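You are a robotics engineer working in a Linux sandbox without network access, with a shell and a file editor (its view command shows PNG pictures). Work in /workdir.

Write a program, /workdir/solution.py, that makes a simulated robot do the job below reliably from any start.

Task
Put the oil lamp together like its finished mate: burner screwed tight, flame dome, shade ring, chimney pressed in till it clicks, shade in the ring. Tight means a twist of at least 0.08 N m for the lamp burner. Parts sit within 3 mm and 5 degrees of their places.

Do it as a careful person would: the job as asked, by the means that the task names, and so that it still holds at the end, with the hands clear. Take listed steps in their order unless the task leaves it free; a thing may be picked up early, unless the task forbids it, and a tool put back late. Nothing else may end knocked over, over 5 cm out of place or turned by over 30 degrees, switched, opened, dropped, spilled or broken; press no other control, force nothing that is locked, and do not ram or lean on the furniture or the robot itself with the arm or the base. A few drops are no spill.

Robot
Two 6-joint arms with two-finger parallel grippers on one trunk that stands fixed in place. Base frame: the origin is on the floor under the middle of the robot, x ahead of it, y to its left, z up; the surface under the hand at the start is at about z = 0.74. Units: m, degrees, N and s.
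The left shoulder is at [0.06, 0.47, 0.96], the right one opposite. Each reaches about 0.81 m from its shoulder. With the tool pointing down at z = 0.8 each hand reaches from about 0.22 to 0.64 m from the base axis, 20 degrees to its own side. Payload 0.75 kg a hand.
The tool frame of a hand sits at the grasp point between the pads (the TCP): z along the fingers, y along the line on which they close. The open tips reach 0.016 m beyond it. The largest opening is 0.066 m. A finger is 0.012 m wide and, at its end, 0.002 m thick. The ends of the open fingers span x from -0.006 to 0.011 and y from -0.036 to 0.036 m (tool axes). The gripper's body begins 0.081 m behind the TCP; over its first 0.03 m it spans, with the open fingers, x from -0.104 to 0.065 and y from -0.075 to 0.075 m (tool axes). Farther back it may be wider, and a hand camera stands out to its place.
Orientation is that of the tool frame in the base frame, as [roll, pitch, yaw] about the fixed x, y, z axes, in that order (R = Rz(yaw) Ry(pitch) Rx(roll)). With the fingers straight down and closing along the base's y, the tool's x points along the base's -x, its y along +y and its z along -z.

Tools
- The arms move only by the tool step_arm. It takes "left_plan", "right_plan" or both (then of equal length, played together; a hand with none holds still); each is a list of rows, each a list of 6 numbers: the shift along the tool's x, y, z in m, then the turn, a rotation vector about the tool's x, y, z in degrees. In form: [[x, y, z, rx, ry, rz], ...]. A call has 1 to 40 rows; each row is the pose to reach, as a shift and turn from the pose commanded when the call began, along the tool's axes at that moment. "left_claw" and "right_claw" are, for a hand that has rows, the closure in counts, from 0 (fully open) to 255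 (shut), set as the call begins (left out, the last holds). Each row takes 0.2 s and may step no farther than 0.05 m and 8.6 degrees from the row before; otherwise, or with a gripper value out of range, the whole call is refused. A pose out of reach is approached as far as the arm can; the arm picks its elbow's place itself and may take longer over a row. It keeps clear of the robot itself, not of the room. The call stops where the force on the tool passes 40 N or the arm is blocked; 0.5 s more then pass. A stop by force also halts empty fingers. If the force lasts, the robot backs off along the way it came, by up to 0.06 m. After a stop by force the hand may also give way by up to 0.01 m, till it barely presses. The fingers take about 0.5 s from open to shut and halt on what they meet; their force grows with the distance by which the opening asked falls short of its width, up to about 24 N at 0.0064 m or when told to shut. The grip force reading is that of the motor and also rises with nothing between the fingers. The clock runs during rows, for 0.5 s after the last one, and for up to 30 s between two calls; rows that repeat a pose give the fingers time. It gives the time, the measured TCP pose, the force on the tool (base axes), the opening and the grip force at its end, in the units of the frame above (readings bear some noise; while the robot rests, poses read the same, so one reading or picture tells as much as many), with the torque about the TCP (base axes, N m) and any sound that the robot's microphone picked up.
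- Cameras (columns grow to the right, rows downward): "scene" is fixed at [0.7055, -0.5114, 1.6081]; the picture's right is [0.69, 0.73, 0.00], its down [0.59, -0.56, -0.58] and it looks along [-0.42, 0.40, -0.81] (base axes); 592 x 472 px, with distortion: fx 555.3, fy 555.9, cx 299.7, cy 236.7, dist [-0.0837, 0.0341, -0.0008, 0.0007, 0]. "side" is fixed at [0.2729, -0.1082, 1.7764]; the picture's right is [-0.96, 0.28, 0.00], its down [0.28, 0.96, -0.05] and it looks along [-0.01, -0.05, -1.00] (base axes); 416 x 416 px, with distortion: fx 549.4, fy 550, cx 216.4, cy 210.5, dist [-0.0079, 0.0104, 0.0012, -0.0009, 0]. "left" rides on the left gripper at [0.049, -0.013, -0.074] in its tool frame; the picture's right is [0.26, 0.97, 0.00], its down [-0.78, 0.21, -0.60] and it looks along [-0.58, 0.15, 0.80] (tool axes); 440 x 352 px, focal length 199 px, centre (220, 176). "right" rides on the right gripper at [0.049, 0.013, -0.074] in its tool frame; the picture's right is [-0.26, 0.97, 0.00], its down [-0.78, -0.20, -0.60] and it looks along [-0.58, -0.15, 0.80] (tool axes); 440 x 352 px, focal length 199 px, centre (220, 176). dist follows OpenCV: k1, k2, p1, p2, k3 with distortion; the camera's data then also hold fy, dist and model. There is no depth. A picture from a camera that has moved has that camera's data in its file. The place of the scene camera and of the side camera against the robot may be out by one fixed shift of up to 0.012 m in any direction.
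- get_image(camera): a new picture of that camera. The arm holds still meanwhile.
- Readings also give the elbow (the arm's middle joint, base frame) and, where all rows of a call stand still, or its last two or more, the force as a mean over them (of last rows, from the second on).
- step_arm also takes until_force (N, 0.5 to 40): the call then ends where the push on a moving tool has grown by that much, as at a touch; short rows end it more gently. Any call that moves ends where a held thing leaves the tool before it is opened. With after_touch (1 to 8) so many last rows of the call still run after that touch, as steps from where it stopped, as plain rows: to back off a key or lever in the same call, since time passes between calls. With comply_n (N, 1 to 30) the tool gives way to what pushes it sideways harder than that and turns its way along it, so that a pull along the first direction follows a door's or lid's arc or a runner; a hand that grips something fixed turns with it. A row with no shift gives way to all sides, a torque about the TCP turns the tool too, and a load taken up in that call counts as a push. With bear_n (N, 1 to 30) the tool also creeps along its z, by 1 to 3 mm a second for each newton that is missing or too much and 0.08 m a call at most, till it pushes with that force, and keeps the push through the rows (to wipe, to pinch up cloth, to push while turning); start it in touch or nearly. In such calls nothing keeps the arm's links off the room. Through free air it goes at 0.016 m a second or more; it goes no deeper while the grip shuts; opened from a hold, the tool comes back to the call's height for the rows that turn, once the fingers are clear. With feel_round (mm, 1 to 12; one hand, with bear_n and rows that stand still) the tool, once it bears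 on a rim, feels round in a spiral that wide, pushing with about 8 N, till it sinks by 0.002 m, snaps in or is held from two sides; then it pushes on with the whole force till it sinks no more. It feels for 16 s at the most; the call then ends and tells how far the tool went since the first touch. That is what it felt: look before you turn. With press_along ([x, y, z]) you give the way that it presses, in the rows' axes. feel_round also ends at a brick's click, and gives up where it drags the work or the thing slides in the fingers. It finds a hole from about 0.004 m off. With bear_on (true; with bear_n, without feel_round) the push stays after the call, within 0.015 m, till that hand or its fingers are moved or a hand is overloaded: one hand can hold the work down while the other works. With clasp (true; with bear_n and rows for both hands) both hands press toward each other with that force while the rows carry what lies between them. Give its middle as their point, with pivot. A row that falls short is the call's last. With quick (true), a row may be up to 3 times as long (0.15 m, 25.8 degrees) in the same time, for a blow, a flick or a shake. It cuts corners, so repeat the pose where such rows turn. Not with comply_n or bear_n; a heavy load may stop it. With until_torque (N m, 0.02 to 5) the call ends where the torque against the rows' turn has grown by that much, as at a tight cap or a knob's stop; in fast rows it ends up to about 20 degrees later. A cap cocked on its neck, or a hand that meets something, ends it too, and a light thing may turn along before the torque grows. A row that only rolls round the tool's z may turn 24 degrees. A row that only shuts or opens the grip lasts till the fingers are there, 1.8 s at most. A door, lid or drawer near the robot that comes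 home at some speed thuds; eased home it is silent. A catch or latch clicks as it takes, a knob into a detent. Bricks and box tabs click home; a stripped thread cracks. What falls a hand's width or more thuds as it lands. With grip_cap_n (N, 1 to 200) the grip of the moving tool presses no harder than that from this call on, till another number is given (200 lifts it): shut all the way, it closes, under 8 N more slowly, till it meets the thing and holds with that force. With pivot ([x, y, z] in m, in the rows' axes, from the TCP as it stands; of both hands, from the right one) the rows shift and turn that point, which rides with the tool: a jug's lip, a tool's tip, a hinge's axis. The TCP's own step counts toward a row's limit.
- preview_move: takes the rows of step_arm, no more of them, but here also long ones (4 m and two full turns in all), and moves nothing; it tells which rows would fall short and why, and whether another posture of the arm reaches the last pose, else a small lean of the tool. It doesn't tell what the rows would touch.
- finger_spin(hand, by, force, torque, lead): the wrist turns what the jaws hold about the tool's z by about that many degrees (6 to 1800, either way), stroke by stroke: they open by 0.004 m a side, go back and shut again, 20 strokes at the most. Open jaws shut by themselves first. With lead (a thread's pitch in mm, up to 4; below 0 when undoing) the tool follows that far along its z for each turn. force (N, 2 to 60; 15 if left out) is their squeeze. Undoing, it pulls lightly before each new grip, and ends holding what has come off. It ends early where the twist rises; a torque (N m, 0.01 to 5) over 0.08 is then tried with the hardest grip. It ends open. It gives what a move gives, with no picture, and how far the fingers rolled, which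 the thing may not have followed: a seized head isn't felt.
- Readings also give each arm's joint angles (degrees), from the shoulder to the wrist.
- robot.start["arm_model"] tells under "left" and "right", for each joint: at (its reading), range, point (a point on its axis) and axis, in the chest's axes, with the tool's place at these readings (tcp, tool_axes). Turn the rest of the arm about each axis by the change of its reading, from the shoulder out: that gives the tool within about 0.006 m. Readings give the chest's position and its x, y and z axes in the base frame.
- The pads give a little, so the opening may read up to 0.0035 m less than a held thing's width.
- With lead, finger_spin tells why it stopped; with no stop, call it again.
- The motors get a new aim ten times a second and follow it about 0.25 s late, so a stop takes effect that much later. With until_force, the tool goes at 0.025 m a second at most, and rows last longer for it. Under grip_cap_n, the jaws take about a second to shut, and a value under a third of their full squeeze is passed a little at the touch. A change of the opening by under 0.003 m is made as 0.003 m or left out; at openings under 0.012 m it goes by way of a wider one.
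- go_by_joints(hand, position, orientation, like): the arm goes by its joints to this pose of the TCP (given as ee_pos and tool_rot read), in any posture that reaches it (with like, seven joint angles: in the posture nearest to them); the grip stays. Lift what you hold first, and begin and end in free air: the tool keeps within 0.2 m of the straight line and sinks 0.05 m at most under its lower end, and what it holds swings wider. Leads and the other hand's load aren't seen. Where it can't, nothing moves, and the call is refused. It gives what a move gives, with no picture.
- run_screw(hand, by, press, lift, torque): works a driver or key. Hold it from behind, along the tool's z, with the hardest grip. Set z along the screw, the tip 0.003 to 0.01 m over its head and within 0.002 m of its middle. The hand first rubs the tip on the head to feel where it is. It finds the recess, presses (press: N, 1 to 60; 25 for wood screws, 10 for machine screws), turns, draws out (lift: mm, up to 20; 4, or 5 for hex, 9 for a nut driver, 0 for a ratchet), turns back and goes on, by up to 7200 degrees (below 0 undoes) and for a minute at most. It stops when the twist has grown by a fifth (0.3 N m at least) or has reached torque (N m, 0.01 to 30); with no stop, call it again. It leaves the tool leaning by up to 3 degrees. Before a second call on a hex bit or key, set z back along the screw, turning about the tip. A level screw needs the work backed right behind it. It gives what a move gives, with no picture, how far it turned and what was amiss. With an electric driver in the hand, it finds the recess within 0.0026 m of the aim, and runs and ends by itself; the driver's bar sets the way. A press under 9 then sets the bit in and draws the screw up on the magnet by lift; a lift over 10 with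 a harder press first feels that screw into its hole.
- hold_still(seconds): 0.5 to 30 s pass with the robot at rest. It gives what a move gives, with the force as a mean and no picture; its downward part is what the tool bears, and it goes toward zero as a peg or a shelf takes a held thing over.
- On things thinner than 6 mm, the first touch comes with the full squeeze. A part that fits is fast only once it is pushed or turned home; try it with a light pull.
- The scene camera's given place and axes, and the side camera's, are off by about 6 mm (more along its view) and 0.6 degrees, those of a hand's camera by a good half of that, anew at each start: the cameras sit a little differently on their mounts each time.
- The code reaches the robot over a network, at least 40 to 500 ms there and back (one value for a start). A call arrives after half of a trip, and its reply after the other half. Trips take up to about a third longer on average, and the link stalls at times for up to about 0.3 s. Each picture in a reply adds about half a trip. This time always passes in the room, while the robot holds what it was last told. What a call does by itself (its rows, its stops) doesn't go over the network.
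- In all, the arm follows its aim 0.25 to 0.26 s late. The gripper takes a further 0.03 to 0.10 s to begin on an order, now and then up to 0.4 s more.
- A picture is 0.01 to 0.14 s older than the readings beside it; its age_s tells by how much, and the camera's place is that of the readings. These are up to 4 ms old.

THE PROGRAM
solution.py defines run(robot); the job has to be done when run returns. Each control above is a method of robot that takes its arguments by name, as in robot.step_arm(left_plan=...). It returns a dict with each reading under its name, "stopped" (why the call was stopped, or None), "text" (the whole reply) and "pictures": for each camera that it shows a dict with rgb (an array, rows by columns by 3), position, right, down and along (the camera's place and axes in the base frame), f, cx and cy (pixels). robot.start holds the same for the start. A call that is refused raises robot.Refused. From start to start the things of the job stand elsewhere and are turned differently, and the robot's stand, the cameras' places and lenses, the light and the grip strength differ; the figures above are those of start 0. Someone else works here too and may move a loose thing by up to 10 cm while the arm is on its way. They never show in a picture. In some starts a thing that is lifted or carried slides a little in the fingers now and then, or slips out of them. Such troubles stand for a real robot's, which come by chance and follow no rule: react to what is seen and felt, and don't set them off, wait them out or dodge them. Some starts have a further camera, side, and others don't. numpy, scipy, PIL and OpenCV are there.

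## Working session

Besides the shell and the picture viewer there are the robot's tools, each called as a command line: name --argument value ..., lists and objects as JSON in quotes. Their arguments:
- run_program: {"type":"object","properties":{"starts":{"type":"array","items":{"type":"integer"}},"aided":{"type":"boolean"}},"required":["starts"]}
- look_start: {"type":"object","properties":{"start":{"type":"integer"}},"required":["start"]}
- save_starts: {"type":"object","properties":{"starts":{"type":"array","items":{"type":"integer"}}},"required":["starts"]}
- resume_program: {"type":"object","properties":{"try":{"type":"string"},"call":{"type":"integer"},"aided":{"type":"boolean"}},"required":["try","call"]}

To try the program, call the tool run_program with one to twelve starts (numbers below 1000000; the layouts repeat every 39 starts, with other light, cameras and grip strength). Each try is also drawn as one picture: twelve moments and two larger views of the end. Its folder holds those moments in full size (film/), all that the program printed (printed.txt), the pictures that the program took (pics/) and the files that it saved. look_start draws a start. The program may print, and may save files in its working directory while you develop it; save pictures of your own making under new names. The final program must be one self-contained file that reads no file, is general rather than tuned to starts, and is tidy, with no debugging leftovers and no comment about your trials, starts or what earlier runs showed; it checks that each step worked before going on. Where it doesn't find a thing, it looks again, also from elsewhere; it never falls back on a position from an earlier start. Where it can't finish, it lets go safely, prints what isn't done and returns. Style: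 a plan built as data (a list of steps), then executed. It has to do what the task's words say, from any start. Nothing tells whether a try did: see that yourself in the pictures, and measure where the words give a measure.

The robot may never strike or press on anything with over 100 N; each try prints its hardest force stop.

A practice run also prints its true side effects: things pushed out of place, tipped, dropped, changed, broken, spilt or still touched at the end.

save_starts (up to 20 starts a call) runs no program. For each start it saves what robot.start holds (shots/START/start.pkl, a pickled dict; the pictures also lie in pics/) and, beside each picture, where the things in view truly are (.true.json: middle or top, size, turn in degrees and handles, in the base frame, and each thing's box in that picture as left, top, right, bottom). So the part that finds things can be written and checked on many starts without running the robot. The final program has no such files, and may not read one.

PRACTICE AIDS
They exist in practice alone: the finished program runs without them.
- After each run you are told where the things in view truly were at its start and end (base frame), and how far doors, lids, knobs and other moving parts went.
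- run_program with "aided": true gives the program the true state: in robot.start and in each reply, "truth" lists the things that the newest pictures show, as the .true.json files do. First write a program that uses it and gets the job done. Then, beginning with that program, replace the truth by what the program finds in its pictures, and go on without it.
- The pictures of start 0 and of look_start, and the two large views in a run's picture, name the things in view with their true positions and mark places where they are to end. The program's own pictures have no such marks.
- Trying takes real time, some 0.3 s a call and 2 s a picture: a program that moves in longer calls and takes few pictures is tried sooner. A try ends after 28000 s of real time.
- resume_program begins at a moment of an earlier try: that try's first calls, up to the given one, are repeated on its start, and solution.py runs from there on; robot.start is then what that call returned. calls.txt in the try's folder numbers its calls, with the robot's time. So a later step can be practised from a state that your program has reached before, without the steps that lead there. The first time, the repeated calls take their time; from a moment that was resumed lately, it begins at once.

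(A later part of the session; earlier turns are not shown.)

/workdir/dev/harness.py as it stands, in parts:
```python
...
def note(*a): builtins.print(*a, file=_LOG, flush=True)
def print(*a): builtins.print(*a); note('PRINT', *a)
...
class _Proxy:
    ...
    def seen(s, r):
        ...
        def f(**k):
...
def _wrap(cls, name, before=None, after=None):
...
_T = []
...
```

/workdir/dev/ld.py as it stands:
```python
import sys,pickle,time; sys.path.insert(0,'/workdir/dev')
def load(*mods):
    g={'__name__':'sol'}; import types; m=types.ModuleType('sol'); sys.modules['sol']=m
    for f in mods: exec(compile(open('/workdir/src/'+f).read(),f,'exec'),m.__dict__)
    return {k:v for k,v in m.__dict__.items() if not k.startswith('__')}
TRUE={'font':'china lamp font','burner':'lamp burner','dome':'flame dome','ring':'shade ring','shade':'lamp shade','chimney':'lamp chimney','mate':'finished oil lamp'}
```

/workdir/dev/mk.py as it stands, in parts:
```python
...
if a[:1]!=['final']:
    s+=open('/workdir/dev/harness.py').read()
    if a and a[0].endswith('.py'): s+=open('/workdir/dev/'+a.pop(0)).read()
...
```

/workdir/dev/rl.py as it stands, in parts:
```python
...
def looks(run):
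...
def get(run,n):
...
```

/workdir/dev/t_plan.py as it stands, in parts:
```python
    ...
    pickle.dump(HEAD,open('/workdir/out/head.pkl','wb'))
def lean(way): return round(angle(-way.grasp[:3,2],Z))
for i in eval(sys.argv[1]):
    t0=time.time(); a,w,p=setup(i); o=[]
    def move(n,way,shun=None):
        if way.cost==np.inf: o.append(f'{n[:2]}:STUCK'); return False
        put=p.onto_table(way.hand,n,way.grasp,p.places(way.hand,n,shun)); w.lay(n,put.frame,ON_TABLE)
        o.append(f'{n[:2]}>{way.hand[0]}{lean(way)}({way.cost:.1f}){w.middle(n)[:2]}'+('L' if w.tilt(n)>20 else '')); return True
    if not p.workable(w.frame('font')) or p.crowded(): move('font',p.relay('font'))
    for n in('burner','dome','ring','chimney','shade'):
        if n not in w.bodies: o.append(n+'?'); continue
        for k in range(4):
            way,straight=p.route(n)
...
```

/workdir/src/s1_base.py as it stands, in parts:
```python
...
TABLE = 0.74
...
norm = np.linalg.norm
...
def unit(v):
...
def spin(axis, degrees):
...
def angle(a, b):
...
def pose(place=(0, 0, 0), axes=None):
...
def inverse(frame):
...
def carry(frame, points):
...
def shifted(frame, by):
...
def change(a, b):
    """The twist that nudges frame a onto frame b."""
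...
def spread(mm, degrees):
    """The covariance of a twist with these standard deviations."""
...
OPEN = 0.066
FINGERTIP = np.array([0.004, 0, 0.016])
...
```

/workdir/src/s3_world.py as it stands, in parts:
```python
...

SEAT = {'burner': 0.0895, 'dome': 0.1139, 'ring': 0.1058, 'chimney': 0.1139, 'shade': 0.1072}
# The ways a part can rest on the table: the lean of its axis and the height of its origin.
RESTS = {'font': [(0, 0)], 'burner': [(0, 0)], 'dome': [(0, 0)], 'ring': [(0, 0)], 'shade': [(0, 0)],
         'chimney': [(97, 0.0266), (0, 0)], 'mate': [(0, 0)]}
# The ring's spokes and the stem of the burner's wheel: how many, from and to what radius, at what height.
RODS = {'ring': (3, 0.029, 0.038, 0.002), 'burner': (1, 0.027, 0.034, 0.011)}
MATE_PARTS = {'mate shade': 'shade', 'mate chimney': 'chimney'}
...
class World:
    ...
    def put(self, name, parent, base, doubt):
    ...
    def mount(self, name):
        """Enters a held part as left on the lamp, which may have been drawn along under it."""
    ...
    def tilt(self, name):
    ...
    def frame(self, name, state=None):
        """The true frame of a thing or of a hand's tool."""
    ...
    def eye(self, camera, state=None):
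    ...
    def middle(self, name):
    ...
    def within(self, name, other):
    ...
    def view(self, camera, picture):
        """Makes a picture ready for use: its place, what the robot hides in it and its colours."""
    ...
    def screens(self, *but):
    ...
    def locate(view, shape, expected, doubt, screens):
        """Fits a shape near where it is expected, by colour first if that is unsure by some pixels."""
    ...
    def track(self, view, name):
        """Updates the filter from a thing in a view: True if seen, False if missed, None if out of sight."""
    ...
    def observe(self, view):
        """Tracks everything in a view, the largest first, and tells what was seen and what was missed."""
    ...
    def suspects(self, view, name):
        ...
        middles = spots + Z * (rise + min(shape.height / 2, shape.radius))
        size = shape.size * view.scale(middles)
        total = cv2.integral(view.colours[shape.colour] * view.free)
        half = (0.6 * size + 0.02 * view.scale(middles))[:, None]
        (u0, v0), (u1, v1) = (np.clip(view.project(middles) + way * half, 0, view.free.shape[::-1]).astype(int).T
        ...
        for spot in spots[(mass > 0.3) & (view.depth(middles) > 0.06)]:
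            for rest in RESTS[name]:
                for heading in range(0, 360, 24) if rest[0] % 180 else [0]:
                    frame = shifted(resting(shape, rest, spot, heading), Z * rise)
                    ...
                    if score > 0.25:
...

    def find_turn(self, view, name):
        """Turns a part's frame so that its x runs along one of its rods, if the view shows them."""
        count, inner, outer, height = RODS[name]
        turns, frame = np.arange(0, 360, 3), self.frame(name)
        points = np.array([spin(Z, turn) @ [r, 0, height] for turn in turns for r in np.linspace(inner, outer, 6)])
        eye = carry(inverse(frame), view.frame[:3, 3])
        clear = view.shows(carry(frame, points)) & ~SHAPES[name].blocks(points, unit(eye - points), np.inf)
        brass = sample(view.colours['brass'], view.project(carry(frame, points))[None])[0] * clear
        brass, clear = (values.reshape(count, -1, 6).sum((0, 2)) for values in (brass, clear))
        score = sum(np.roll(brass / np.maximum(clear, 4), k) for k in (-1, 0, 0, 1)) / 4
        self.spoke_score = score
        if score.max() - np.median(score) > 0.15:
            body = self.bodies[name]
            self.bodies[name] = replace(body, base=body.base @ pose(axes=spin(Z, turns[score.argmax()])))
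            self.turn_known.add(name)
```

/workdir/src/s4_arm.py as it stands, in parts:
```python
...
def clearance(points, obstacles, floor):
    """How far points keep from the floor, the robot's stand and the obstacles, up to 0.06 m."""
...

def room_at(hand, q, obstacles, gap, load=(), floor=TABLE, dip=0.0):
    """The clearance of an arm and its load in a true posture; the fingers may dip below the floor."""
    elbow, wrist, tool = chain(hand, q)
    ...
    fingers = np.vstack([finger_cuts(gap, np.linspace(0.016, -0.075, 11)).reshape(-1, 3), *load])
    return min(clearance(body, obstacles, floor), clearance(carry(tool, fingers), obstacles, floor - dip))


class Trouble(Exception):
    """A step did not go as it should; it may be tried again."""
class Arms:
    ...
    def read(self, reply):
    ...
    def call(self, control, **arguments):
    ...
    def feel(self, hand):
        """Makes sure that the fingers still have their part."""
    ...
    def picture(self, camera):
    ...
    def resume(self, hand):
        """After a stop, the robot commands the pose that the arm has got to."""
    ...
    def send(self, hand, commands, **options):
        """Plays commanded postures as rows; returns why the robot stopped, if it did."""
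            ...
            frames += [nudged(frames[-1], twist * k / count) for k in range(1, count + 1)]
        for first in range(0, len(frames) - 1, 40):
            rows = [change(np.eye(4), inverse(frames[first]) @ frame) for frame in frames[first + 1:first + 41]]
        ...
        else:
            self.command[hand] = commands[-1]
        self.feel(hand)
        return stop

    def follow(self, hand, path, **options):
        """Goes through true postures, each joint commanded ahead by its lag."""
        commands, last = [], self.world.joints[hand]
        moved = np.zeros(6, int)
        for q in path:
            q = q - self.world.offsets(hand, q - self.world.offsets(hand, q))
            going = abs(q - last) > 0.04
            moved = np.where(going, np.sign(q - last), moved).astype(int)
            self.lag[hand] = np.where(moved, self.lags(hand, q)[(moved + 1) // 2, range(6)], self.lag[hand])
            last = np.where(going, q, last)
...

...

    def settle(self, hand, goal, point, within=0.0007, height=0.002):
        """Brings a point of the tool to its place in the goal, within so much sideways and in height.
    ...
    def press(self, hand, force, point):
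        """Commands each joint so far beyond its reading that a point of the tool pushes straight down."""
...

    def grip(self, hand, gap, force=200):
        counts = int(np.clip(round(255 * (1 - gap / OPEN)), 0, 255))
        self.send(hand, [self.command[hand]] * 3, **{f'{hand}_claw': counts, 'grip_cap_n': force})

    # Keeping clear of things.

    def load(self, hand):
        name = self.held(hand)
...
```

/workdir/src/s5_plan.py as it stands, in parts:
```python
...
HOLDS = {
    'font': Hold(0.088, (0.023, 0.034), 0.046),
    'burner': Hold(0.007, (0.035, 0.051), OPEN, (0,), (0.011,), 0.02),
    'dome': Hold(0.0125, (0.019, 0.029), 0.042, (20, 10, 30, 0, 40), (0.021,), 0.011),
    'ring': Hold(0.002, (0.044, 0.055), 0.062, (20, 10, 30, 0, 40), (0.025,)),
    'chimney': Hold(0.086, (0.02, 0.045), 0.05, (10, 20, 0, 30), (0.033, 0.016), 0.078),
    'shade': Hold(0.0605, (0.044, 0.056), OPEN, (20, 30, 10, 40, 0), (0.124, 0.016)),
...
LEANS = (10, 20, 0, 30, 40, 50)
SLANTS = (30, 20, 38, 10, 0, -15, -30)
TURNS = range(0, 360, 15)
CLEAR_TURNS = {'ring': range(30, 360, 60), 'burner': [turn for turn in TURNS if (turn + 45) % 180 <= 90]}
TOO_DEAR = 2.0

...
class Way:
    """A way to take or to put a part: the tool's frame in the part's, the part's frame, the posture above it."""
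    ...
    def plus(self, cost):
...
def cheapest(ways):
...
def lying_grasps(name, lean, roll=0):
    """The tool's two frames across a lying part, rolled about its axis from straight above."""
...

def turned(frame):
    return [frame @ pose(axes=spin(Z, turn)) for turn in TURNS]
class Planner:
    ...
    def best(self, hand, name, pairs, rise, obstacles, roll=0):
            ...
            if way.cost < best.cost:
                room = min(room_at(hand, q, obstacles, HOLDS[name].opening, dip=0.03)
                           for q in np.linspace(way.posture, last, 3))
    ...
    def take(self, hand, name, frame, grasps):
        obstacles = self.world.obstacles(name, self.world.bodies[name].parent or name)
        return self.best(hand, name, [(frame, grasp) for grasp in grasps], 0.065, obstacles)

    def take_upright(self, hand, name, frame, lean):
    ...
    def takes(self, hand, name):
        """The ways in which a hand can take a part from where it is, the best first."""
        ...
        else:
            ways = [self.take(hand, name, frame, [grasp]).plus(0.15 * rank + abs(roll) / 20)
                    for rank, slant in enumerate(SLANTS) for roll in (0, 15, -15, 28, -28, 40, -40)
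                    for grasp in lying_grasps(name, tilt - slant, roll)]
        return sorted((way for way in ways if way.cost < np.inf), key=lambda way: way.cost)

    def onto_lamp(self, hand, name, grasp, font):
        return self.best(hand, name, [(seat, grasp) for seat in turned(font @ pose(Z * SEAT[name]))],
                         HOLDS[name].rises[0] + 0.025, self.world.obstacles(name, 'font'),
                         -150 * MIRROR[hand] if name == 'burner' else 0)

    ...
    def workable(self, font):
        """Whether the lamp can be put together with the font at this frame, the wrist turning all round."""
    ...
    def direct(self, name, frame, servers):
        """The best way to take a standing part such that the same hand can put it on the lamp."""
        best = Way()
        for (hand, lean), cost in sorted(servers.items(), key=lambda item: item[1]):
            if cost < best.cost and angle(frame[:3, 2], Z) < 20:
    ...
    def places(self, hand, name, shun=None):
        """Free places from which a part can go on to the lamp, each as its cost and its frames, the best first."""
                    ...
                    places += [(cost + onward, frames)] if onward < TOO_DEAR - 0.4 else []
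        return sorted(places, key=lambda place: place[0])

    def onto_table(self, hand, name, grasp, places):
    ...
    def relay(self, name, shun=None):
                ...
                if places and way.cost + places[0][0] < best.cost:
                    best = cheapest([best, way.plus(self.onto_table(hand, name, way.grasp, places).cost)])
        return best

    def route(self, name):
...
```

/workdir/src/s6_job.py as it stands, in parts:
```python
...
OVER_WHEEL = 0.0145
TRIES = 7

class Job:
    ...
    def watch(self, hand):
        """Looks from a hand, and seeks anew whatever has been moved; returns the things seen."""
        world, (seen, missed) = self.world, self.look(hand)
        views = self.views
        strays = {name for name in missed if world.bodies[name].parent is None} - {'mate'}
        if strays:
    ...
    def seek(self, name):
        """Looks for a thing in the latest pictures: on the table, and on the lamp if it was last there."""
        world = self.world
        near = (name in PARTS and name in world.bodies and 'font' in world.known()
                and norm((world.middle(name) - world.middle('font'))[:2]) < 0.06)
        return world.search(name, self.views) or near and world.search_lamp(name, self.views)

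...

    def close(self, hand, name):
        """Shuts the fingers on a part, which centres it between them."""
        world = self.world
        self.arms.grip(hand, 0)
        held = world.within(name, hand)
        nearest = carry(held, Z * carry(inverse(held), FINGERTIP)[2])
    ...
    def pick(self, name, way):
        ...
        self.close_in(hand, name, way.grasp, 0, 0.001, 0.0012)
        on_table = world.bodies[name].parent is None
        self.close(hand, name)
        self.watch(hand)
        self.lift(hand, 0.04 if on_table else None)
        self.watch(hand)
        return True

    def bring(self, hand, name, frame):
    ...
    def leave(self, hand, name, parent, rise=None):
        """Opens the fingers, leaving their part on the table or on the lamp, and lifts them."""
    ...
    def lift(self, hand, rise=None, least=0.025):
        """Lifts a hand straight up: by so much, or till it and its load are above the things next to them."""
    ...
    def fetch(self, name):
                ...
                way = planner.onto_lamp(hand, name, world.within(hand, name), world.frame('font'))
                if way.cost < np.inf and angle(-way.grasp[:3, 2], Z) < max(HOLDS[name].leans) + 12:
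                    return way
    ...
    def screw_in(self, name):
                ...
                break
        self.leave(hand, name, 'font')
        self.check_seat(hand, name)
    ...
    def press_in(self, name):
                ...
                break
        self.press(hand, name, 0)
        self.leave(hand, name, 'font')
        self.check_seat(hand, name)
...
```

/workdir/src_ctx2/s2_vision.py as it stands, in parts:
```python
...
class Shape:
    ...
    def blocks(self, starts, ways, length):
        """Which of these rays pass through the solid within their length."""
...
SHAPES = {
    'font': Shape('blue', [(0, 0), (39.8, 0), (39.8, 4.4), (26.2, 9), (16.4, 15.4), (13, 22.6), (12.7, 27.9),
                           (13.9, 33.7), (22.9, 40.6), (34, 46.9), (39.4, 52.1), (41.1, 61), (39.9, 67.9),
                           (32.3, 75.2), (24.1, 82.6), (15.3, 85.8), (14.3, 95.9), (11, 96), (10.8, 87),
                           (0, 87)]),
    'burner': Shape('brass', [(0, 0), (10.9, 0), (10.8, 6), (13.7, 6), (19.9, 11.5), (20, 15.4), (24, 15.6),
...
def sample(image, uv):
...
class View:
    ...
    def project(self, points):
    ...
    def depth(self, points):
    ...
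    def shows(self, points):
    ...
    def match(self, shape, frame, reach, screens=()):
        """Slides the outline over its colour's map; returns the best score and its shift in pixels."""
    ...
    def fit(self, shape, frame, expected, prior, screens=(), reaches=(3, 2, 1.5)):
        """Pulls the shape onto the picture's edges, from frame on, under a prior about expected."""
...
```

View /workdir/out/g1.png

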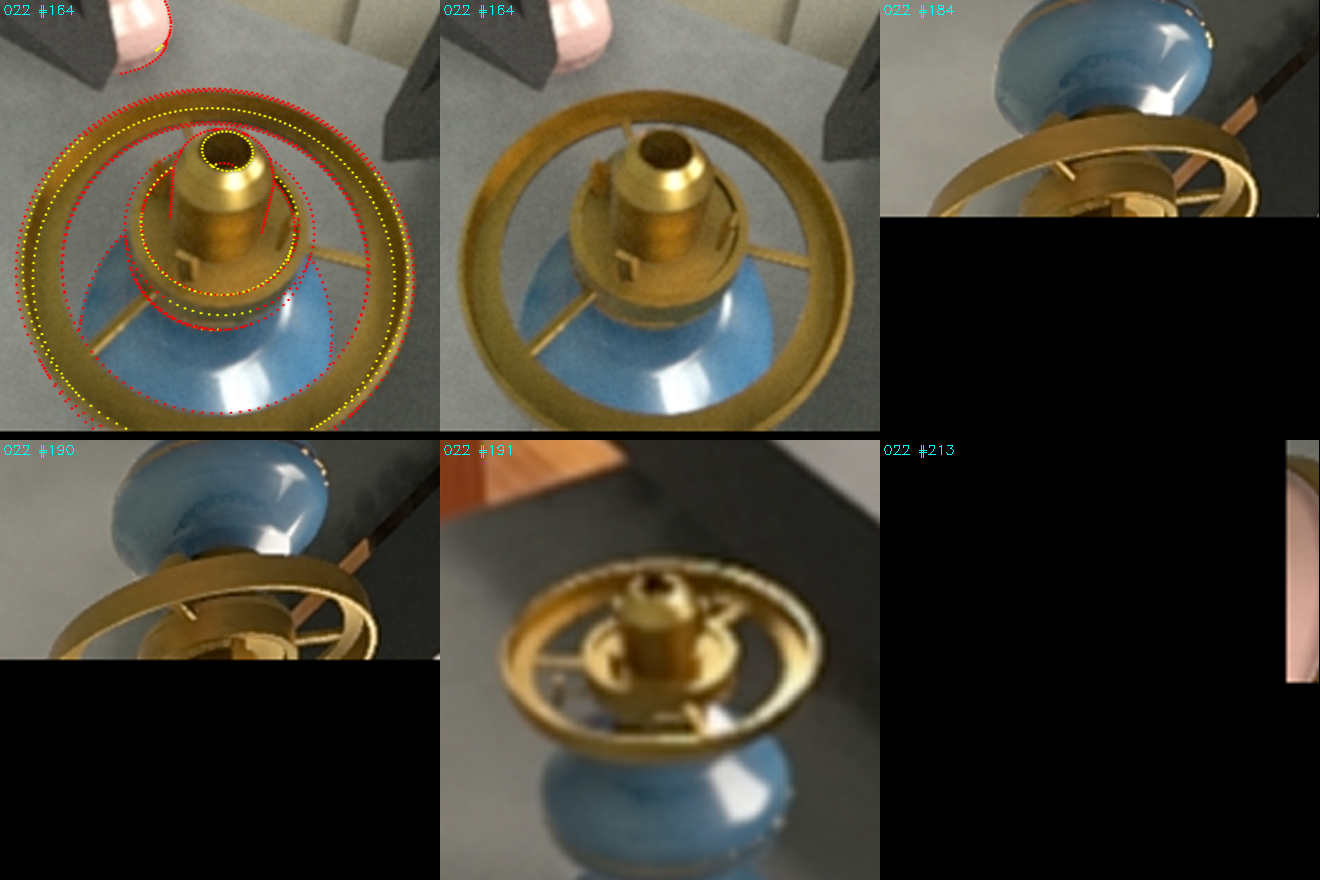

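View /workdir/out/g.png

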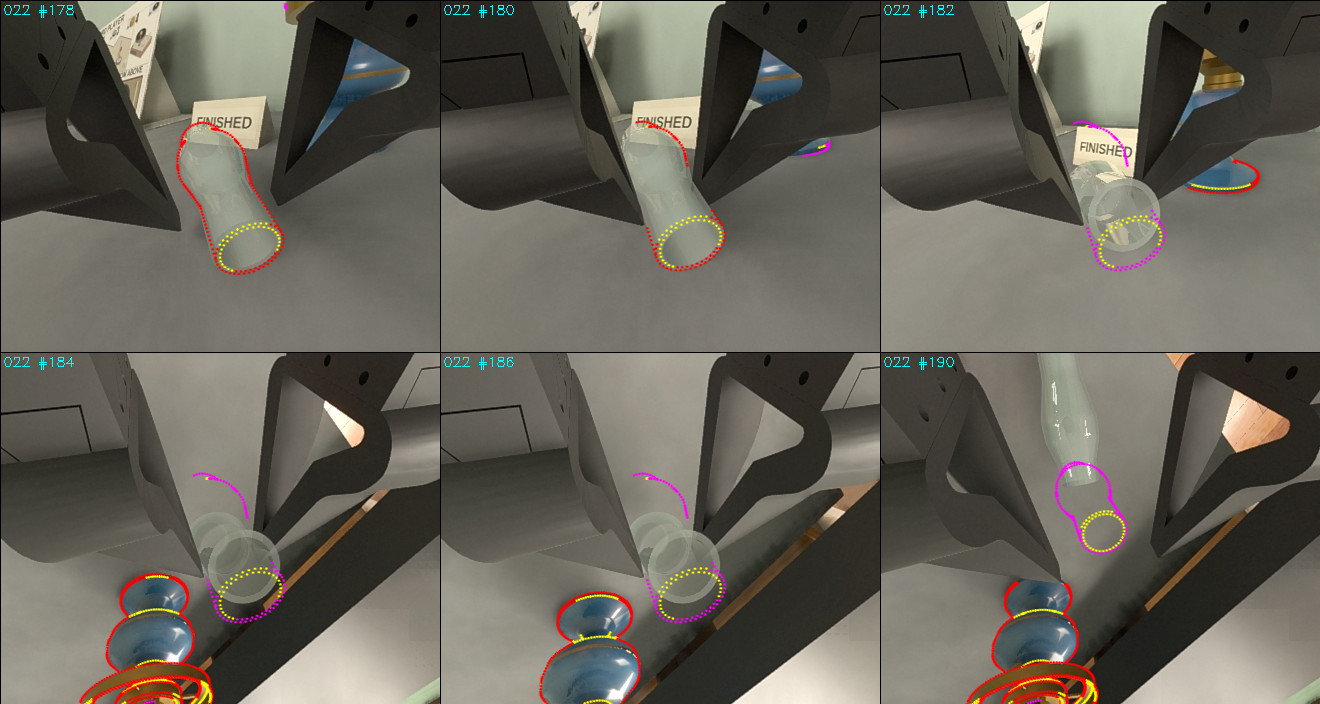

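```bash
cd /workdir/dev; python3 rl.py 022 133:burner:38 133:burner:38- 145:burner:38- 50:burner:38- 104:burner:38 119:burner:38- "26:mate shade:75" "26:mate shade:75-" "210:mate shade:75-"
```

```text
(no output)
```

View /workdir/out/g.png

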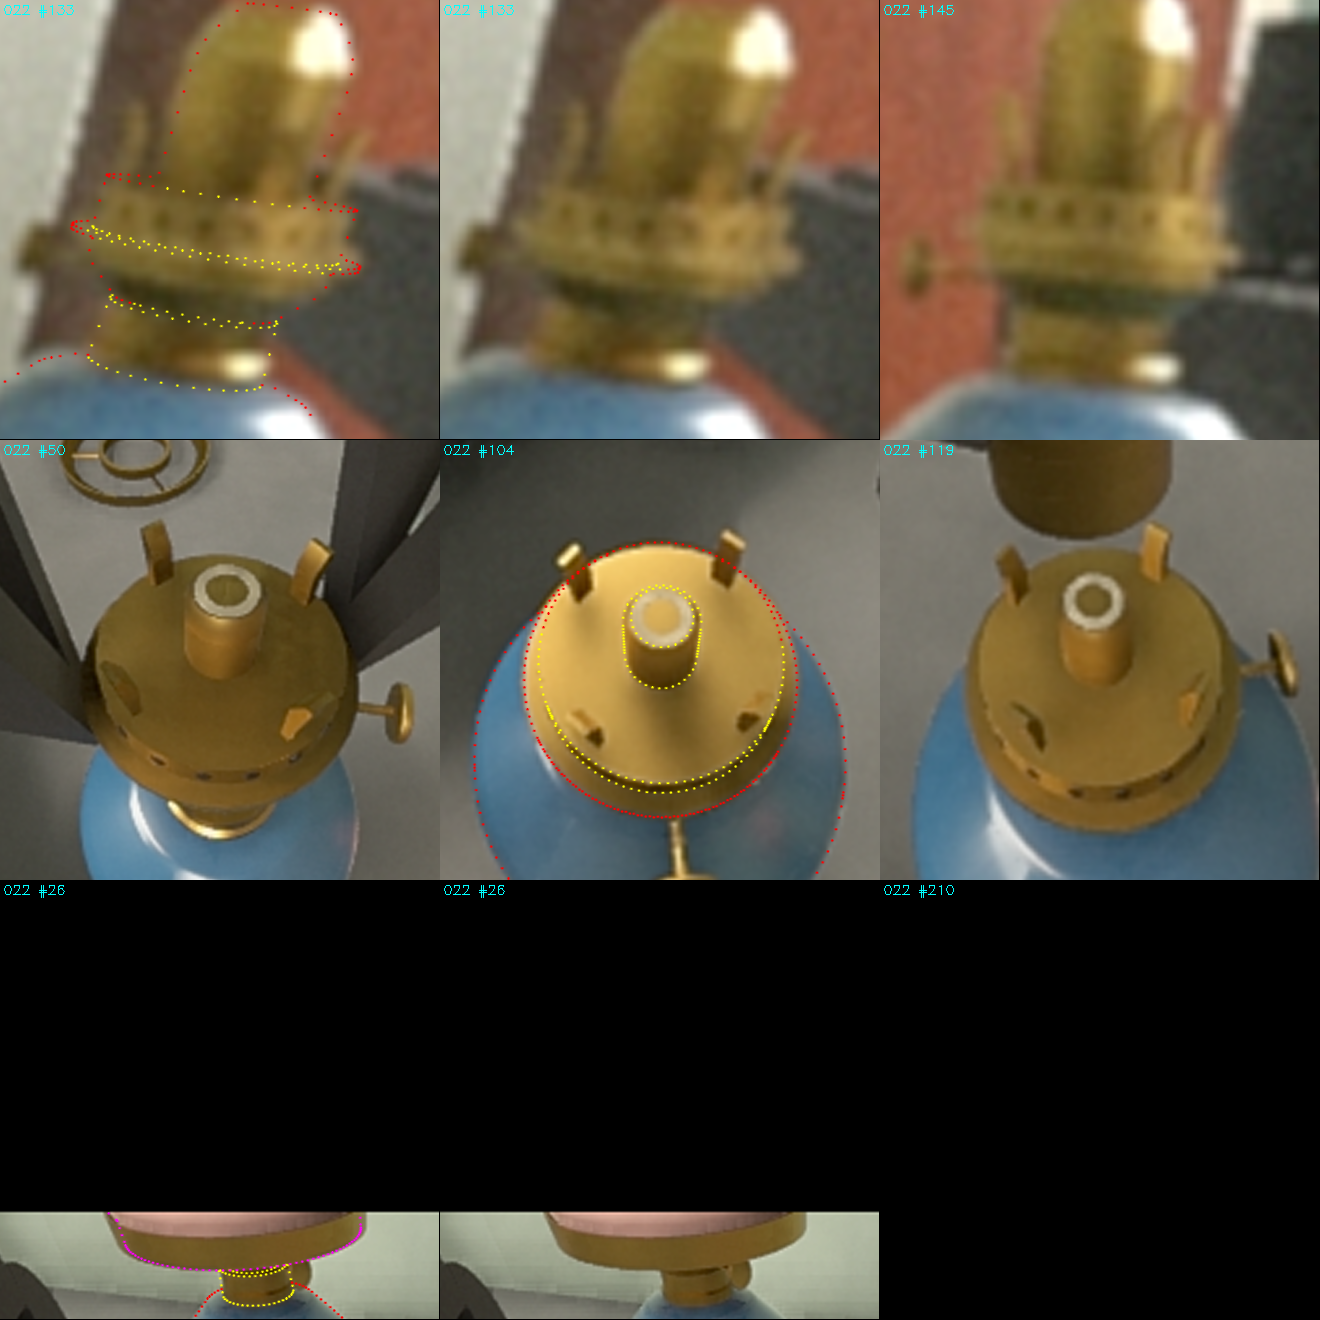

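```bash
cd /workdir/dev; cat > mring.py <<'EOF'
from rl import *
for run in sys.argv[1:]:
  for l in looks(run)[0]:
    n,cam=l[:2]
    if 'mate' not in l[3]['bodies'] or n<7: continue
    w,v,truth=get(run,n); 
    if v.depth(w.middle('mate'))<0.05 or norm(v.frame[:3,3]-w.middle('mate'))>0.33: continue
    res=w.observe(v)
    if not res.get('mate'): continue
    m=w.frame('mate'); o=[]
    fm=v.fit(SHAPES['font'],m,m,spread(2,.1),w.screens('mate'))
    for name,z in(('ring',0.107),('shade',0.1085)):
        at=fm.frame@pose(Z*z); f=v.fit(SHAPES[name],at,at,spread([.2,.2,3],.1),[(SHAPES['shade'],shifted(at,Z*0.0014))] if name=='ring' else [(SHAPES['ring'],shifted(at,-Z*.0014))],(4,3,2,1.5))
        if f and f.share>0.3: o.append(f"{name} {(inverse(fm.frame)@f.frame)[2,3]*1e3:.1f} q{f.quality:.2f} s{f.share:.1f}")
    if o: print(run,n,cam,round(norm(v.frame[:3,3]-w.middle('mate')),2),f'{fm.quality:.2f}/{fm.share:.1f}',o)
EOF
python3 mring.py 022 | head -40; python3 -c "
import json
for t in json.load(open('/workdir/shots/2/pics/000_scene.true.json')): print(t)" 2>/dev/null | head -12 || ls /workdir/shots/2
```

```text
022 26 right 0.26 0.95/1.0 ['ring 108.1 q0.92 s0.3']
time_s
things
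```

```bash
cd /workdir/dev; python3 -c "
import json
d=json.load(open('/workdir/shots/2/pics/000_scene.true.json'))
for t in d['things']: print(t)" | head -8;  sed -i 's/>0.33/>0.45/; s/f.share>0.3/f.share>0.2/' mring.py; python3 mring.py 022 017 020 | head -30
```

```text
{'name': 'china lamp font', 'centre': [0.298, -0.117, 0.788], 'size': [0.082, 0.082, 0.096], 'yaw': 28.0, 'tilt': 0, 'foot_top_z': [0.74, 0.836], 'box': [259, 229, 304, 289]}
{'name': 'flame dome', 'centre': [0.206, -0.004, 0.753], 'size': [0.025, 0.025, 0.027], 'yaw': 55.0, 'tilt': 0, 'foot_top_z': [0.74, 0.767], 'box': [350, 276, 365, 295]}
{'name': 'shade ring', 'centre': [0.379, 0.117, 0.744], 'size': [0.101, 0.101, 0.009], 'yaw': 180.0, 'tilt': 0, 'foot_top_z': [0.74, 0.749], 'box': [285, 349, 352, 406]}
{'name': 'lamp shade', 'centre': [0.508, -0.273, 0.774], 'size': [0.098, 0.098, 0.069], 'yaw': 86.0, 'tilt': 0, 'foot_top_z': [0.74, 0.809], 'box': [120, 233, 172, 286]}
{'name': 'lamp burner', 'centre': [0.492, -0.135, 0.76], 'size': [0.058, 0.048, 0.04], 'yaw': -76.0, 'tilt': 0, 'foot_top_z': [0.74, 0.78], 'box': [169, 287, 198, 314]}
{'name': 'lamp chimney', 'centre': [0.506, 0.012, 0.76], 'size': [0.043, 0.043, 0.108], 'yaw': -127.0, 'tilt': 97, 'foot_top_z': [0.732, 0.788], 'box': [189, 331, 226, 396]}
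{'name': 'finished oil lamp', 'centre': [0.648, -0.02, 0.851], 'size': [0.1, 0.1, 0.222], 'yaw': -120.0, 'tilt': 0, 'foot_top_z': [0.74, 0.962], 'box': [51, 276, 143, 421]}
{'name': 'new idler wheel', 'centre': [0.258, 0.35, 0.745], 'size': [0.04, 0.04, 0.01], 'yaw': -90.0, 'tilt': 0, 'foot_top_z': [0.74, 0.75], 'box': [479, 437, 513, 469]}
022 9 right 0.26 0.89/1.0 ['ring 108.1 q0.97 s0.3']
022 12 right 0.26 0.94/0.7 ['ring 107.9 q0.98 s0.2']
022 26 right 0.26 0.95/1.0 ['ring 108.1 q0.92 s0.3']
022 29 right 0.26 0.92/0.8 ['ring 108.1 q0.95 s0.2']
```

```bash
cd /workdir; python3 - <<'EOF'
p='src/s3_world.py'; s=open(p).read()
s=s.replace("'ring': 0.1058, 'chimney': 0.1139, 'shade': 0.1072}","'ring': 0.1082, 'chimney': 0.1141, 'shade': 0.1095}").replace("'dome': 0.1139","'dome': 0.1141")
s=s.replace("""# The ring's spokes and the stem of the burner's wheel: how many, from and to what radius, at what height.
RODS = {'ring': (3, 0.029, 0.038, 0.002), 'burner': (1, 0.027, 0.034, 0.011)}""","""# The ring's spokes and the stem of the burner's wheel: how many, from and to what radius, at what height,
# and how far the prongs that may hide them stand above the part's shape.
RODS = {'ring': (3, 0.029, 0.038, 0.002, 0), 'burner': (1, 0.028, 0.034, 0.011, 0.016)}""")
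a=s.index("    def find_turn(self")
s=s[:a]+'''    def find_turn(self, view, name):
        """Turns a part's frame so that its x runs along one of its rods: where one shows, or else is hidden."""
        count, inner, outer, height, prongs = RODS[name]
        turns, body, frame = np.arange(0, 360, 3), self.bodies[name], self.frame(name)
        points = np.array([spin(Z, turn) @ [r, 0, height] for turn in turns for r in np.linspace(inner, outer, 6)])
        rays, clear = unit(carry(inverse(frame), view.frame[:3, 3]) - points), view.shows(carry(frame, points))
        for rise in (0, prongs / 2, prongs):
            clear &= ~body.shape.blocks(points - Z * rise, rays, np.inf)
        brass = sample(view.colours['brass'], view.project(carry(frame, points))[None])[0]
        brass = np.where(clear, brass, 0.15).reshape(count, -1, 6).mean((0, 2))
        self.spoke_score = score = sum(np.roll(brass, k) * 0.5 ** abs(k) for k in range(-15, 16)) / 3
        self.bodies[name] = replace(body, base=body.base @ pose(axes=spin(Z, turns[score.argmax()])))
        self.turn_known.add(name)

    def find_in_hand(self, view, name, pivot):
        """Looks for a held part that has turned between the pads, about a point in the tool's frame."""
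        shape, hand, options = SHAPES[name], self.bodies[name].parent, []
        tool, held, screens = self.frame(hand), self.within(name, hand), self.screens(name)
        for turn in range(-48, 49, 6):
            start = tool @ pose(pivot, spin(Y, turn)) @ shifted(held, -pivot)
            fit = self.locate(view, shape, start, spread(1.2, 1.5), screens)
            if fit and fit.share > 0.25:
                score = fit.quality + view.match(shape, fit.frame, 1, screens)[0]
                options.append((score - abs(turn) / 400, inverse(tool) @ fit.frame))
        self.options = options
        score, frame = max(options, key=lambda option: option[0], default=(0, None))
        if score > 0.7:
            self.put(name, hand, frame, spread(1.5, 2))
        return score > 0.7 and self.track(view, name)
'''
open(p,'w').write(s)

p='src/s4_arm.py'; s=open(p).read()
a=s.index("        for first in range(0, len(frames) - 1, 40):"); b=s.index("    def follow(self")
s=s[:a]+'''        self.command[hand] = commands[-1]
        for first in range(0, len(frames) - 1, 40):
            rows = [change(np.eye(4), inverse(frames[first]) @ frame) for frame in frames[first + 1:first + 41]]
            plan = [[*map(float, row[:3]), *map(float, np.degrees(row[3:]))] for row in rows]
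            reply = self.call('step_arm', **{f'{hand}_plan': plan}, **options)
            self.in_step[hand] &= 'out of reach' not in reply['text']
            if reply['stopped']:
                self.resume(hand)
                break
        self.feel(hand)
        return reply['stopped']

'''+s[b:]
s=s.replace('''    def grip(self, hand, gap, force=200):
        counts = int(np.clip(round(255 * (1 - gap / OPEN)), 0, 255))
        self.send(hand, [self.command[hand]] * 3, **{f'{hand}_claw': counts, 'grip_cap_n': force})
''','''    def grip(self, hand, gap, force=200):
        counts = int(np.clip(round(255 * (1 - gap / OPEN)), 0, 255))
        self.call('step_arm', grip_cap_n=force, **{f'{hand}_plan': [[0] * 6] * 3, f'{hand}_claw': counts})
        if self.reply['stopped']:
            self.resume(hand)
        self.feel(hand)
''')
s=s.replace("def settle(self, hand, goal, point, within=0.0007","def settle(self, hand, goal, point, within=0.0008")
s=s.replace('''def room_at(hand, q, obstacles, gap, load=(), floor=TABLE, dip=0.0):
    """The clearance of an arm and its load in a true posture; the fingers may dip below the floor."""''','''def room_at(hand, q, obstacles, gap, load=(), floor=TABLE, grazing=False):
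    """The clearance of an arm and its load in a true posture; grazing fingers need only stay above the floor."""''')
s=s.replace('''    return min(clearance(body, obstacles, floor), clearance(carry(tool, fingers), obstacles, floor - dip))
''','''    fingers = carry(tool, fingers)
    below = 0 if grazing and fingers[:, 2].min() > floor else floor
    return min(clearance(body, obstacles, floor), clearance(fingers, obstacles, below))
''')
open(p,'w').write(s)

p='src/s5_plan.py'; s=open(p).read()
s=s.replace("HOLDS[name].opening, dip=0.03)","HOLDS[name].opening, grazing=True)")
s=s.replace("(10, 20, 0, 30), (0.033, 0.016), 0.078)","(10, 20, 0, 30), (0.033, 0.018), 0.09)")
s=s.replace("SLANTS = (30, 20, 38, 10, 0, -15, -30)","SLANTS = (0, 10, -10, 20, -20, 30, -30, 40, -40, 50, -50)")
s=s.replace('''def turned(frame):''','''def lean_of(grasp):
    """How far the tool leans against a part's axis: above zero with the camera on the lower side."""
    return np.degrees(np.arctan2(-grasp[2, 0], -grasp[2, 2]))


def carried(name, frame, grasp):
    """The grasp once a part is lifted: a lying chimney, held lightly by its top, swings down between the pads."""
    if name != 'chimney':
        return grasp
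    across = (frame @ grasp)[:3, 1]
    upright = (Z - across * across[2]) @ frame[:3, :3]
    swing = spin(unit(np.cross(upright, Z)), angle(upright, Z))
    return pose(Z * HOLDS[name].waist, swing) @ shifted(grasp, -Z * HOLDS[name].waist)


def turned(frame):''')
s=s.replace('''        return self.best(hand, name, [(frame, grasp) for grasp in grasps], 0.065, obstacles)
''','''        return self.best(hand, name, [(frame, grasp) for grasp in grasps], 0.065, obstacles)
''')
s=s.replace('''            ways = [self.take(hand, name, frame, [grasp]).plus(0.15 * rank + abs(roll) / 20)
                    for rank, slant in enumerate(SLANTS) for roll in (0, 15, -15, 28, -28, 40, -40)
                    for grasp in lying_grasps(name, tilt - slant, roll)]
''','''            ways = [self.take(hand, name, frame, [grasp])
                    .plus(abs(lean_of(carried(name, frame, grasp)) - 15) / 60 + abs(roll) / 20)
                    for slant in SLANTS for roll in (0, 15, -15, 28, -28, 40, -40)
                    for grasp in lying_grasps(name, tilt - slant, roll)]
''')
a=s.index("            for rest in RESTS[name]:\n                frames ="); b=s.index("        return sorted(places")
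s=s[:a]+'''            frames = turned(pose(spot))
            if name == 'font':
                places += [(cost, frames)] if len(places) < 4 and self.workable(frames[0]) else []
            else:
                places.append((cost + min(self.direct(name, frames[0], servers).cost, DEAD_END), frames))
'''+s[b:]
s=s.replace("TOO_DEAR = 2.0","TOO_DEAR, DEAD_END = 2.0, 20")
s=s.replace('''                    best = cheapest([best, way.plus(self.onto_table(hand, name, way.grasp, places).cost)])
        return best
''','''                    onward = self.onto_table(hand, name, carried(name, way.frame, way.grasp), places)
                    best = cheapest([best, way.plus(onward.cost)])
        return best if best.cost < DEAD_END else Way()
''')
s=s.replace('''        """The best way to take a standing part such that the same hand can put it on the lamp."""
        best = Way()
''','''        """The best way to take a part such that the same hand can put it on the lamp."""
        best, font = Way(), self.world.frame('font')
        if name == 'chimney' and angle(frame[:3, 2], Z) >= 20:
            return cheapest(way.plus(self.onto_lamp(hand, name, carried(name, frame, way.grasp), font).cost)
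                            for hand in HANDS for way in self.takes(hand, name)[:8])
''')
s=s.replace('''    def onto_lamp(self, hand, name, grasp, font):
''','''    def onto_lamp(self, hand, name, grasp, font):
        if not -12 < lean_of(grasp) < max(HOLDS[name].leans) + 12:
            return Way()
''')
open(p,'w').write(s)

p='src/s6_job.py'; s=open(p).read()
s=s.replace("if way.cost < np.inf and angle(-way.grasp[:3, 2], Z) < max(HOLDS[name].leans) + 12:","if way.cost < np.inf:")
s=s.replace('''        views = self.views
        strays''','''        views, held = self.views, self.arms.held(hand)
        if held in missed and world.find_in_hand(views[0], held, FINGERTIP - Z * 0.005):
            seen.add(held)
        strays''')
s=s.replace("    def close(self, hand, name):","    def close(self, hand, name, force=200):").replace("        self.arms.grip(hand, 0)\n        held =","        self.arms.grip(hand, 0, force)\n        held =")
s=s.replace('''        on_table = world.bodies[name].parent is None
        self.close(hand, name)
        self.watch(hand)
        self.lift(hand, 0.04 if on_table else None)
        self.watch(hand)
        return True
''','''        if name == 'chimney' and world.tilt(name) > 20:
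            self.swing_up(hand, name)
        else:
            on_table = world.bodies[name].parent is None
            self.close(hand, name)
            self.watch(hand)
            self.lift(hand, 0.04 if on_table else None)
        self.watch(hand)
        return True

    def swing_up(self, hand, name):
        """Lifts a lying part by one end with a light grip, so that it comes to hang, and then grips it hard."""
        world = self.world
        self.close(hand, name, LIGHT_GRIP)
        self.lift(hand, HOLDS[name].waist + 0.012)
        self.arms.grip(hand, 0)
        hanging = inverse(carried(name, world.frame(name), world.within(hand, name)))
        world.put(name, hand, hanging, spread(2, 3))
        if not world.find_in_hand(self.arms.picture(hand), name, carry(hanging, Z * HOLDS[name].waist)):
            raise Trouble(f'I cannot see how the {name} hangs')
''')
s=s.replace("TRIES = 7","LIGHT_GRIP = 4\nTRIES = 7")
s=s.replace('''        world = self.world
        if parent:
            world.mount(name)''','''        world = self.world
        self.press(hand, name, 0)
        if parent:
            world.mount(name)''')
s=s.replace("        self.press(hand, name, 0)\n        self.leave(hand, name, 'font')","        self.leave(hand, name, 'font')")
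open(p,'w').write(s)
p='dev/harness.py'; s=open(p).read()
s+="""_wrap(World, 'find_in_hand', None, lambda w, r, v, name, p: (note('in_hand', name, r, np.round([e for e, f in w.options], 2), 'tilt', round(w.tilt(name), 1), _P.fresh.get(name, {}).get('tilt'), 'lean', round(lean_of(w.within(w.bodies[name].parent, name)))), _T.clear()))
"""
open(p,'w').write(s)
EOF
cd dev; python3 - <<'EOF'
import re
s=open('t_plan.py').read()
s=s.replace("put=p.onto_table(way.hand,n,way.grasp,","put=p.onto_table(way.hand,n,carried(n,way.frame,way.grasp),").replace("def lean(way): return round(angle(-way.grasp[:3,2],Z))","def lean(way): return round(lean_of(carried(NAME,way.frame,way.grasp)))").replace("    for n in('burner','dome','ring','chimney','shade'):\n","    for n in('burner','dome','ring','chimney','shade'):\n        NAME=n\n").replace("t0=time.time();","NAME='font'; t0=time.time();")
open('t_plan.py','w').write(s)
EOF
(python3 t_plan.py "range(0,39,2)" > ../out/p1.txt &  python3 t_plan.py "range(1,39,2)" > ../out/p2.txt; wait); cat ../out/p1.txt ../out/p2.txt | sort -n; cd ..; python3 dev/mk.py 022_start2 164
```

```text
0 bu:r0(0.4) do:r20(0.6) ri:r20(0.8) ch:r0(0.6) sh:r20(0.4) 1s
1 bu:r0(0.5) do:r20(0.5) ri>l20(1.7)[0.34 0.06] ri:r20(0.4) ch>r0(2.3)[ 0.52 -0.42] ch:r10(0.3) sh:r20(0.5) 2s
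2 bu:r0(0.6) do:r20(0.8) ri:l20(0.6) ch:r20(0.6) sh:r20(0.3) 2s
3 bu:r0(0.6) do:r10(0.4) ri:r20(1.1) ch:r10(0.6) sh:r20(0.7) 1s
4 bu:r0(0.8) do:r20(0.5) ri>l40(5.0)[ 0.34 -0.  ] ri:r20(0.3) ch:r10(0.7) sh:r20(0.5) 2s
5 fo>r10(0.5)[ 0.34 -0.06] bu>r30(2.5)[ 0.49 -0.39] bu:r0(0.4) do:l20(0.9) ri:l20(0.4) ch:r20(0.5) sh:r20(0.5) 2s
6 bu:r0(0.4) do:r20(0.7) ri:r20(0.3) ch:r10(0.5) sh:r20(0.4) 1s
7 bu>r20(1.6)[ 0.52 -0.42] bu:r0(0.5) do:r20(0.6) ri:r20(0.4) ch:r10(1.4) sh:r20(0.6) 2s
8 bu:r0(0.5) do:r10(0.6) ri:l20(0.4) ch:r10(0.4) sh:r20(0.6) 2s
9 bu:r0(1.5) do:r10(0.8) ri:l20(0.7) ch:r10(0.6) sh:r20(0.5) 2s
10 bu>r20(2.1)[ 0.52 -0.42] bu:r0(0.5) do:l20(0.3) ri:l20(0.6) ch:r10(0.5) sh:r20(0.6) 3s
11 fo>r20(0.7)[ 0.37 -0.09] bu:r0(1.4) ch>r117(1.9)[ 0.52 -0.33] do:r40(2.4) ri:l20(0.5) ch:r10(0.3) sh:r20(0.5) 3s
12 fo>r10(0.6)[ 0.37 -0.3 ] bu:r0(0.5) do:r30(1.5) ri>l20(1.5)[ 0.34 -0.  ] ri:r20(0.3) ch:r10(0.4) sh:r30(0.8) 2s
13 bu:r0(1.0) do:r10(0.5) ri:r30(1.9) ch:r10(1.2) sh:r20(0.5) 1s
14 bu>l10(1.5)[ 0.31 -0.  ] bu:r0(0.5) do:r10(0.5) ri:r20(0.4) ch:r20(0.9) sh:r30(0.7) 2s
15 fo>r10(0.4)[ 0.43 -0.12] bu>l10(1.5)[0.31 0.03] bu:r0(0.7) do:r20(0.9) ri>l10(1.0)[0.34 0.06] ri:r20(0.4) ch:r10(1.8) sh:r20(0.4) 5s
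16 bu:r0(0.5) do:r20(1.2) ri>l10(2.2)[0.28 0.06] ri:r20(0.4) ch:r20(0.5) sh:r20(0.5) 3s
17 bu>l10(2.3)[0.28 0.06] bu:r0(1.0) do:r20(0.6) ri>l20(2.7)[0.31 0.09] ri:r20(0.5) ch:r0(0.7) sh:r20(0.3) 4s
18 bu:r0(0.7) do:r20(0.6) ri:r20(0.4) ch:r10(0.4) sh:r20(0.4) 2s
19 bu>r10(1.8)[ 0.28 -0.03] bu:l0(0.6) do:r30(1.6) ri:l20(0.8) ch:r30(1.1) sh:r40(1.3) 1s
20 bu:r0(0.4) do:l20(0.6) ri:l20(0.4) ch:r10(0.5) sh:r20(0.6) 1s
21 bu>r30(2.5)[ 0.52 -0.33] bu:r0(0.5) do:r20(1.0) ri>l20(3.9)[0.46 0.03] ri:r20(0.9) ch:r30(1.3) sh:r20(0.3) 4s
22 bu:r0(0.4) do:r20(0.4) ri:r20(0.6) ch:r10(0.6) sh:r20(0.6) 2s
23 bu>r10(3.3)[ 0.28 -0.06] bu:l0(1.0) do:r20(0.7) ri:l20(1.2) ch:r20(0.8) sh:r30(0.8) 2s
24 bu>l10(1.3)[ 0.31 -0.  ] bu:r0(0.5) do:r20(0.3) ri>l30(2.1)[0.34 0.06] ri:r20(0.3) ch:r10(1.3) sh:r20(0.4) 3s
25 bu:r0(1.6) do:r20(0.6) ri:l30(1.0) ch:r10(0.5) sh:r20(0.6) 2s
26 bu:r0(1.0) do:r20(0.5) ri:l30(1.0) ch:r10(1.0) sh:r20(0.4) 1s
27 bu>r30(2.8)[ 0.52 -0.36] bu:r0(0.5) do:r30(1.3) ri:l30(1.4) ch>l10(2.6)[ 0.31 -0.  ] ch:r10(0.3) sh:r20(0.5) 3s
28 bu:r0(1.1) do:r20(0.7) ri:r20(0.4) ch:r0(0.7) sh:r20(0.6) 2s
29 bu:r0(0.5) do:r20(0.7) ri:r30(1.2) ch:r10(0.7) sh:r20(0.5) 1s
30 bu>r20(2.1)[ 0.52 -0.33] bu:r0(0.5) do:r20(0.6) ri:r20(0.4) ch:r0(0.7) sh:r20(0.6) 2s
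31 fo>r20(0.8)[ 0.49 -0.36] bu:r0(0.5) do:r20(0.4) ri>l10(2.9)[0.28 0.12] ri:r20(0.8) ch:r10(0.5) sh:r20(0.3) 2s
32 fo>l30(1.9)[ 0.31 -0.03] bu:l0(0.5) do:r20(0.4) ri:l20(0.3) ch:r30(1.0) sh:r20(0.3) 1s
33 bu:r0(0.6) do:r20(0.5) ri>l20(1.5)[ 0.34 -0.  ] ri:r20(0.3) chimney:STUCK sh:r20(0.3) 1s
34 bu:r0(1.2) do:r10(0.6) ri>l20(1.4)[0.34 0.06] ri:r20(0.4) ch:r10(0.7) sh:r20(0.3) 3s
35 bu:r0(0.6) do:r20(0.7) ri:r20(0.3) ch:r20(0.7) sh:r20(0.6) 2s
36 bu:r0(0.8) do:r20(0.5) ri>l20(1.4)[0.34 0.06] ri:r20(0.3) ch:r20(0.6) sh:r20(0.5) 2s
37 bu:r0(0.4) do:r20(0.8) ri:r20(0.5) ch:r0(0.7) sh:r20(0.5) 1s
38 bu:r0(0.5) do:r20(0.6) ri:r30(1.2) ch:r0(0.5) sh:r20(0.6) 2s
```

resume_program --try "022_start2" --call 164 --aided true

```text
start 2: the program ran to its end; ended at 505 s after 101 calls; force stops 0; side effects: none; picture: runs/023_start2/film.png
truly, at the start (base frame, m): china lamp font middle [0.298, -0.117, 0.788], turned 28.0 degrees; flame dome middle [0.206, -0.004, 0.753], turned 55.0 degrees; shade ring middle [0.379, 0.117, 0.744], turned 180.0 degrees; lamp shade middle [0.508, -0.273, 0.774], turned 86.0 degrees; lamp burner middle [0.492, -0.135, 0.76], turned -76.0 degrees; lamp chimney middle [0.506, 0.012, 0.76], turned -127.0 degrees; finished oil lamp middle [0.648, -0.02, 0.851], turned -120.0 degrees; new idler wheel middle [0.258, 0.35, 0.745], turned -90.0 degrees; cracked idler wheel middle [0.348, 0.345, 0.745], turned -90.0 degrees; green scrap tray middle [0.463, 0.325, 0.751], turned -90.0 degrees
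truly, at the end (base frame, m): china lamp font middle [0.313, -0.098, 0.788], turned 28.0 degrees; flame dome middle [0.312, -0.099, 0.868], turned -56.0 degrees; shade ring middle [0.313, -0.098, 0.853], turned -129.0 degrees; lamp shade middle [0.508, -0.273, 0.774], turned 86.0 degrees; lamp burner middle [0.317, -0.101, 0.849], turned -36.0 degrees; lamp chimney middle [0.272, -0.162, 0.789], turned -139.0 degrees; portable record player middle [0.378, 0.54, 0.796], turned -90.0 degrees; new idler wheel middle [0.258, 0.35, 0.745], turned -90.0 degrees; cracked idler wheel middle [0.348, 0.345, 0.745], turned -90.0 degrees; green scrap tray middle [0.463, 0.325, 0.751], turned -90.0 degrees
Trouble when I came to press the chimney in till it clicks: the chimney is not between the fingers.
Trouble when I came to press the chimney in till it clicks: I cannot see how the chimney hangs.
Trouble when I came to press the chimney in till it clicks: the chimney does not sit right.
Trouble when I came to press the chimney in till it clicks: the chimney is not where it was.
Trouble when I came to press the chimney in till it clicks: the chimney is not where it was.
Trouble when I came to press the chimney in till it clicks: the chimney is not where it was.
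Trouble when I came to press the chimney in till it clicks: the chimney is not where it was.
Not done: press the chimney in till it clicks; set the shade in the ring; clear the hands and check the lamp.
```

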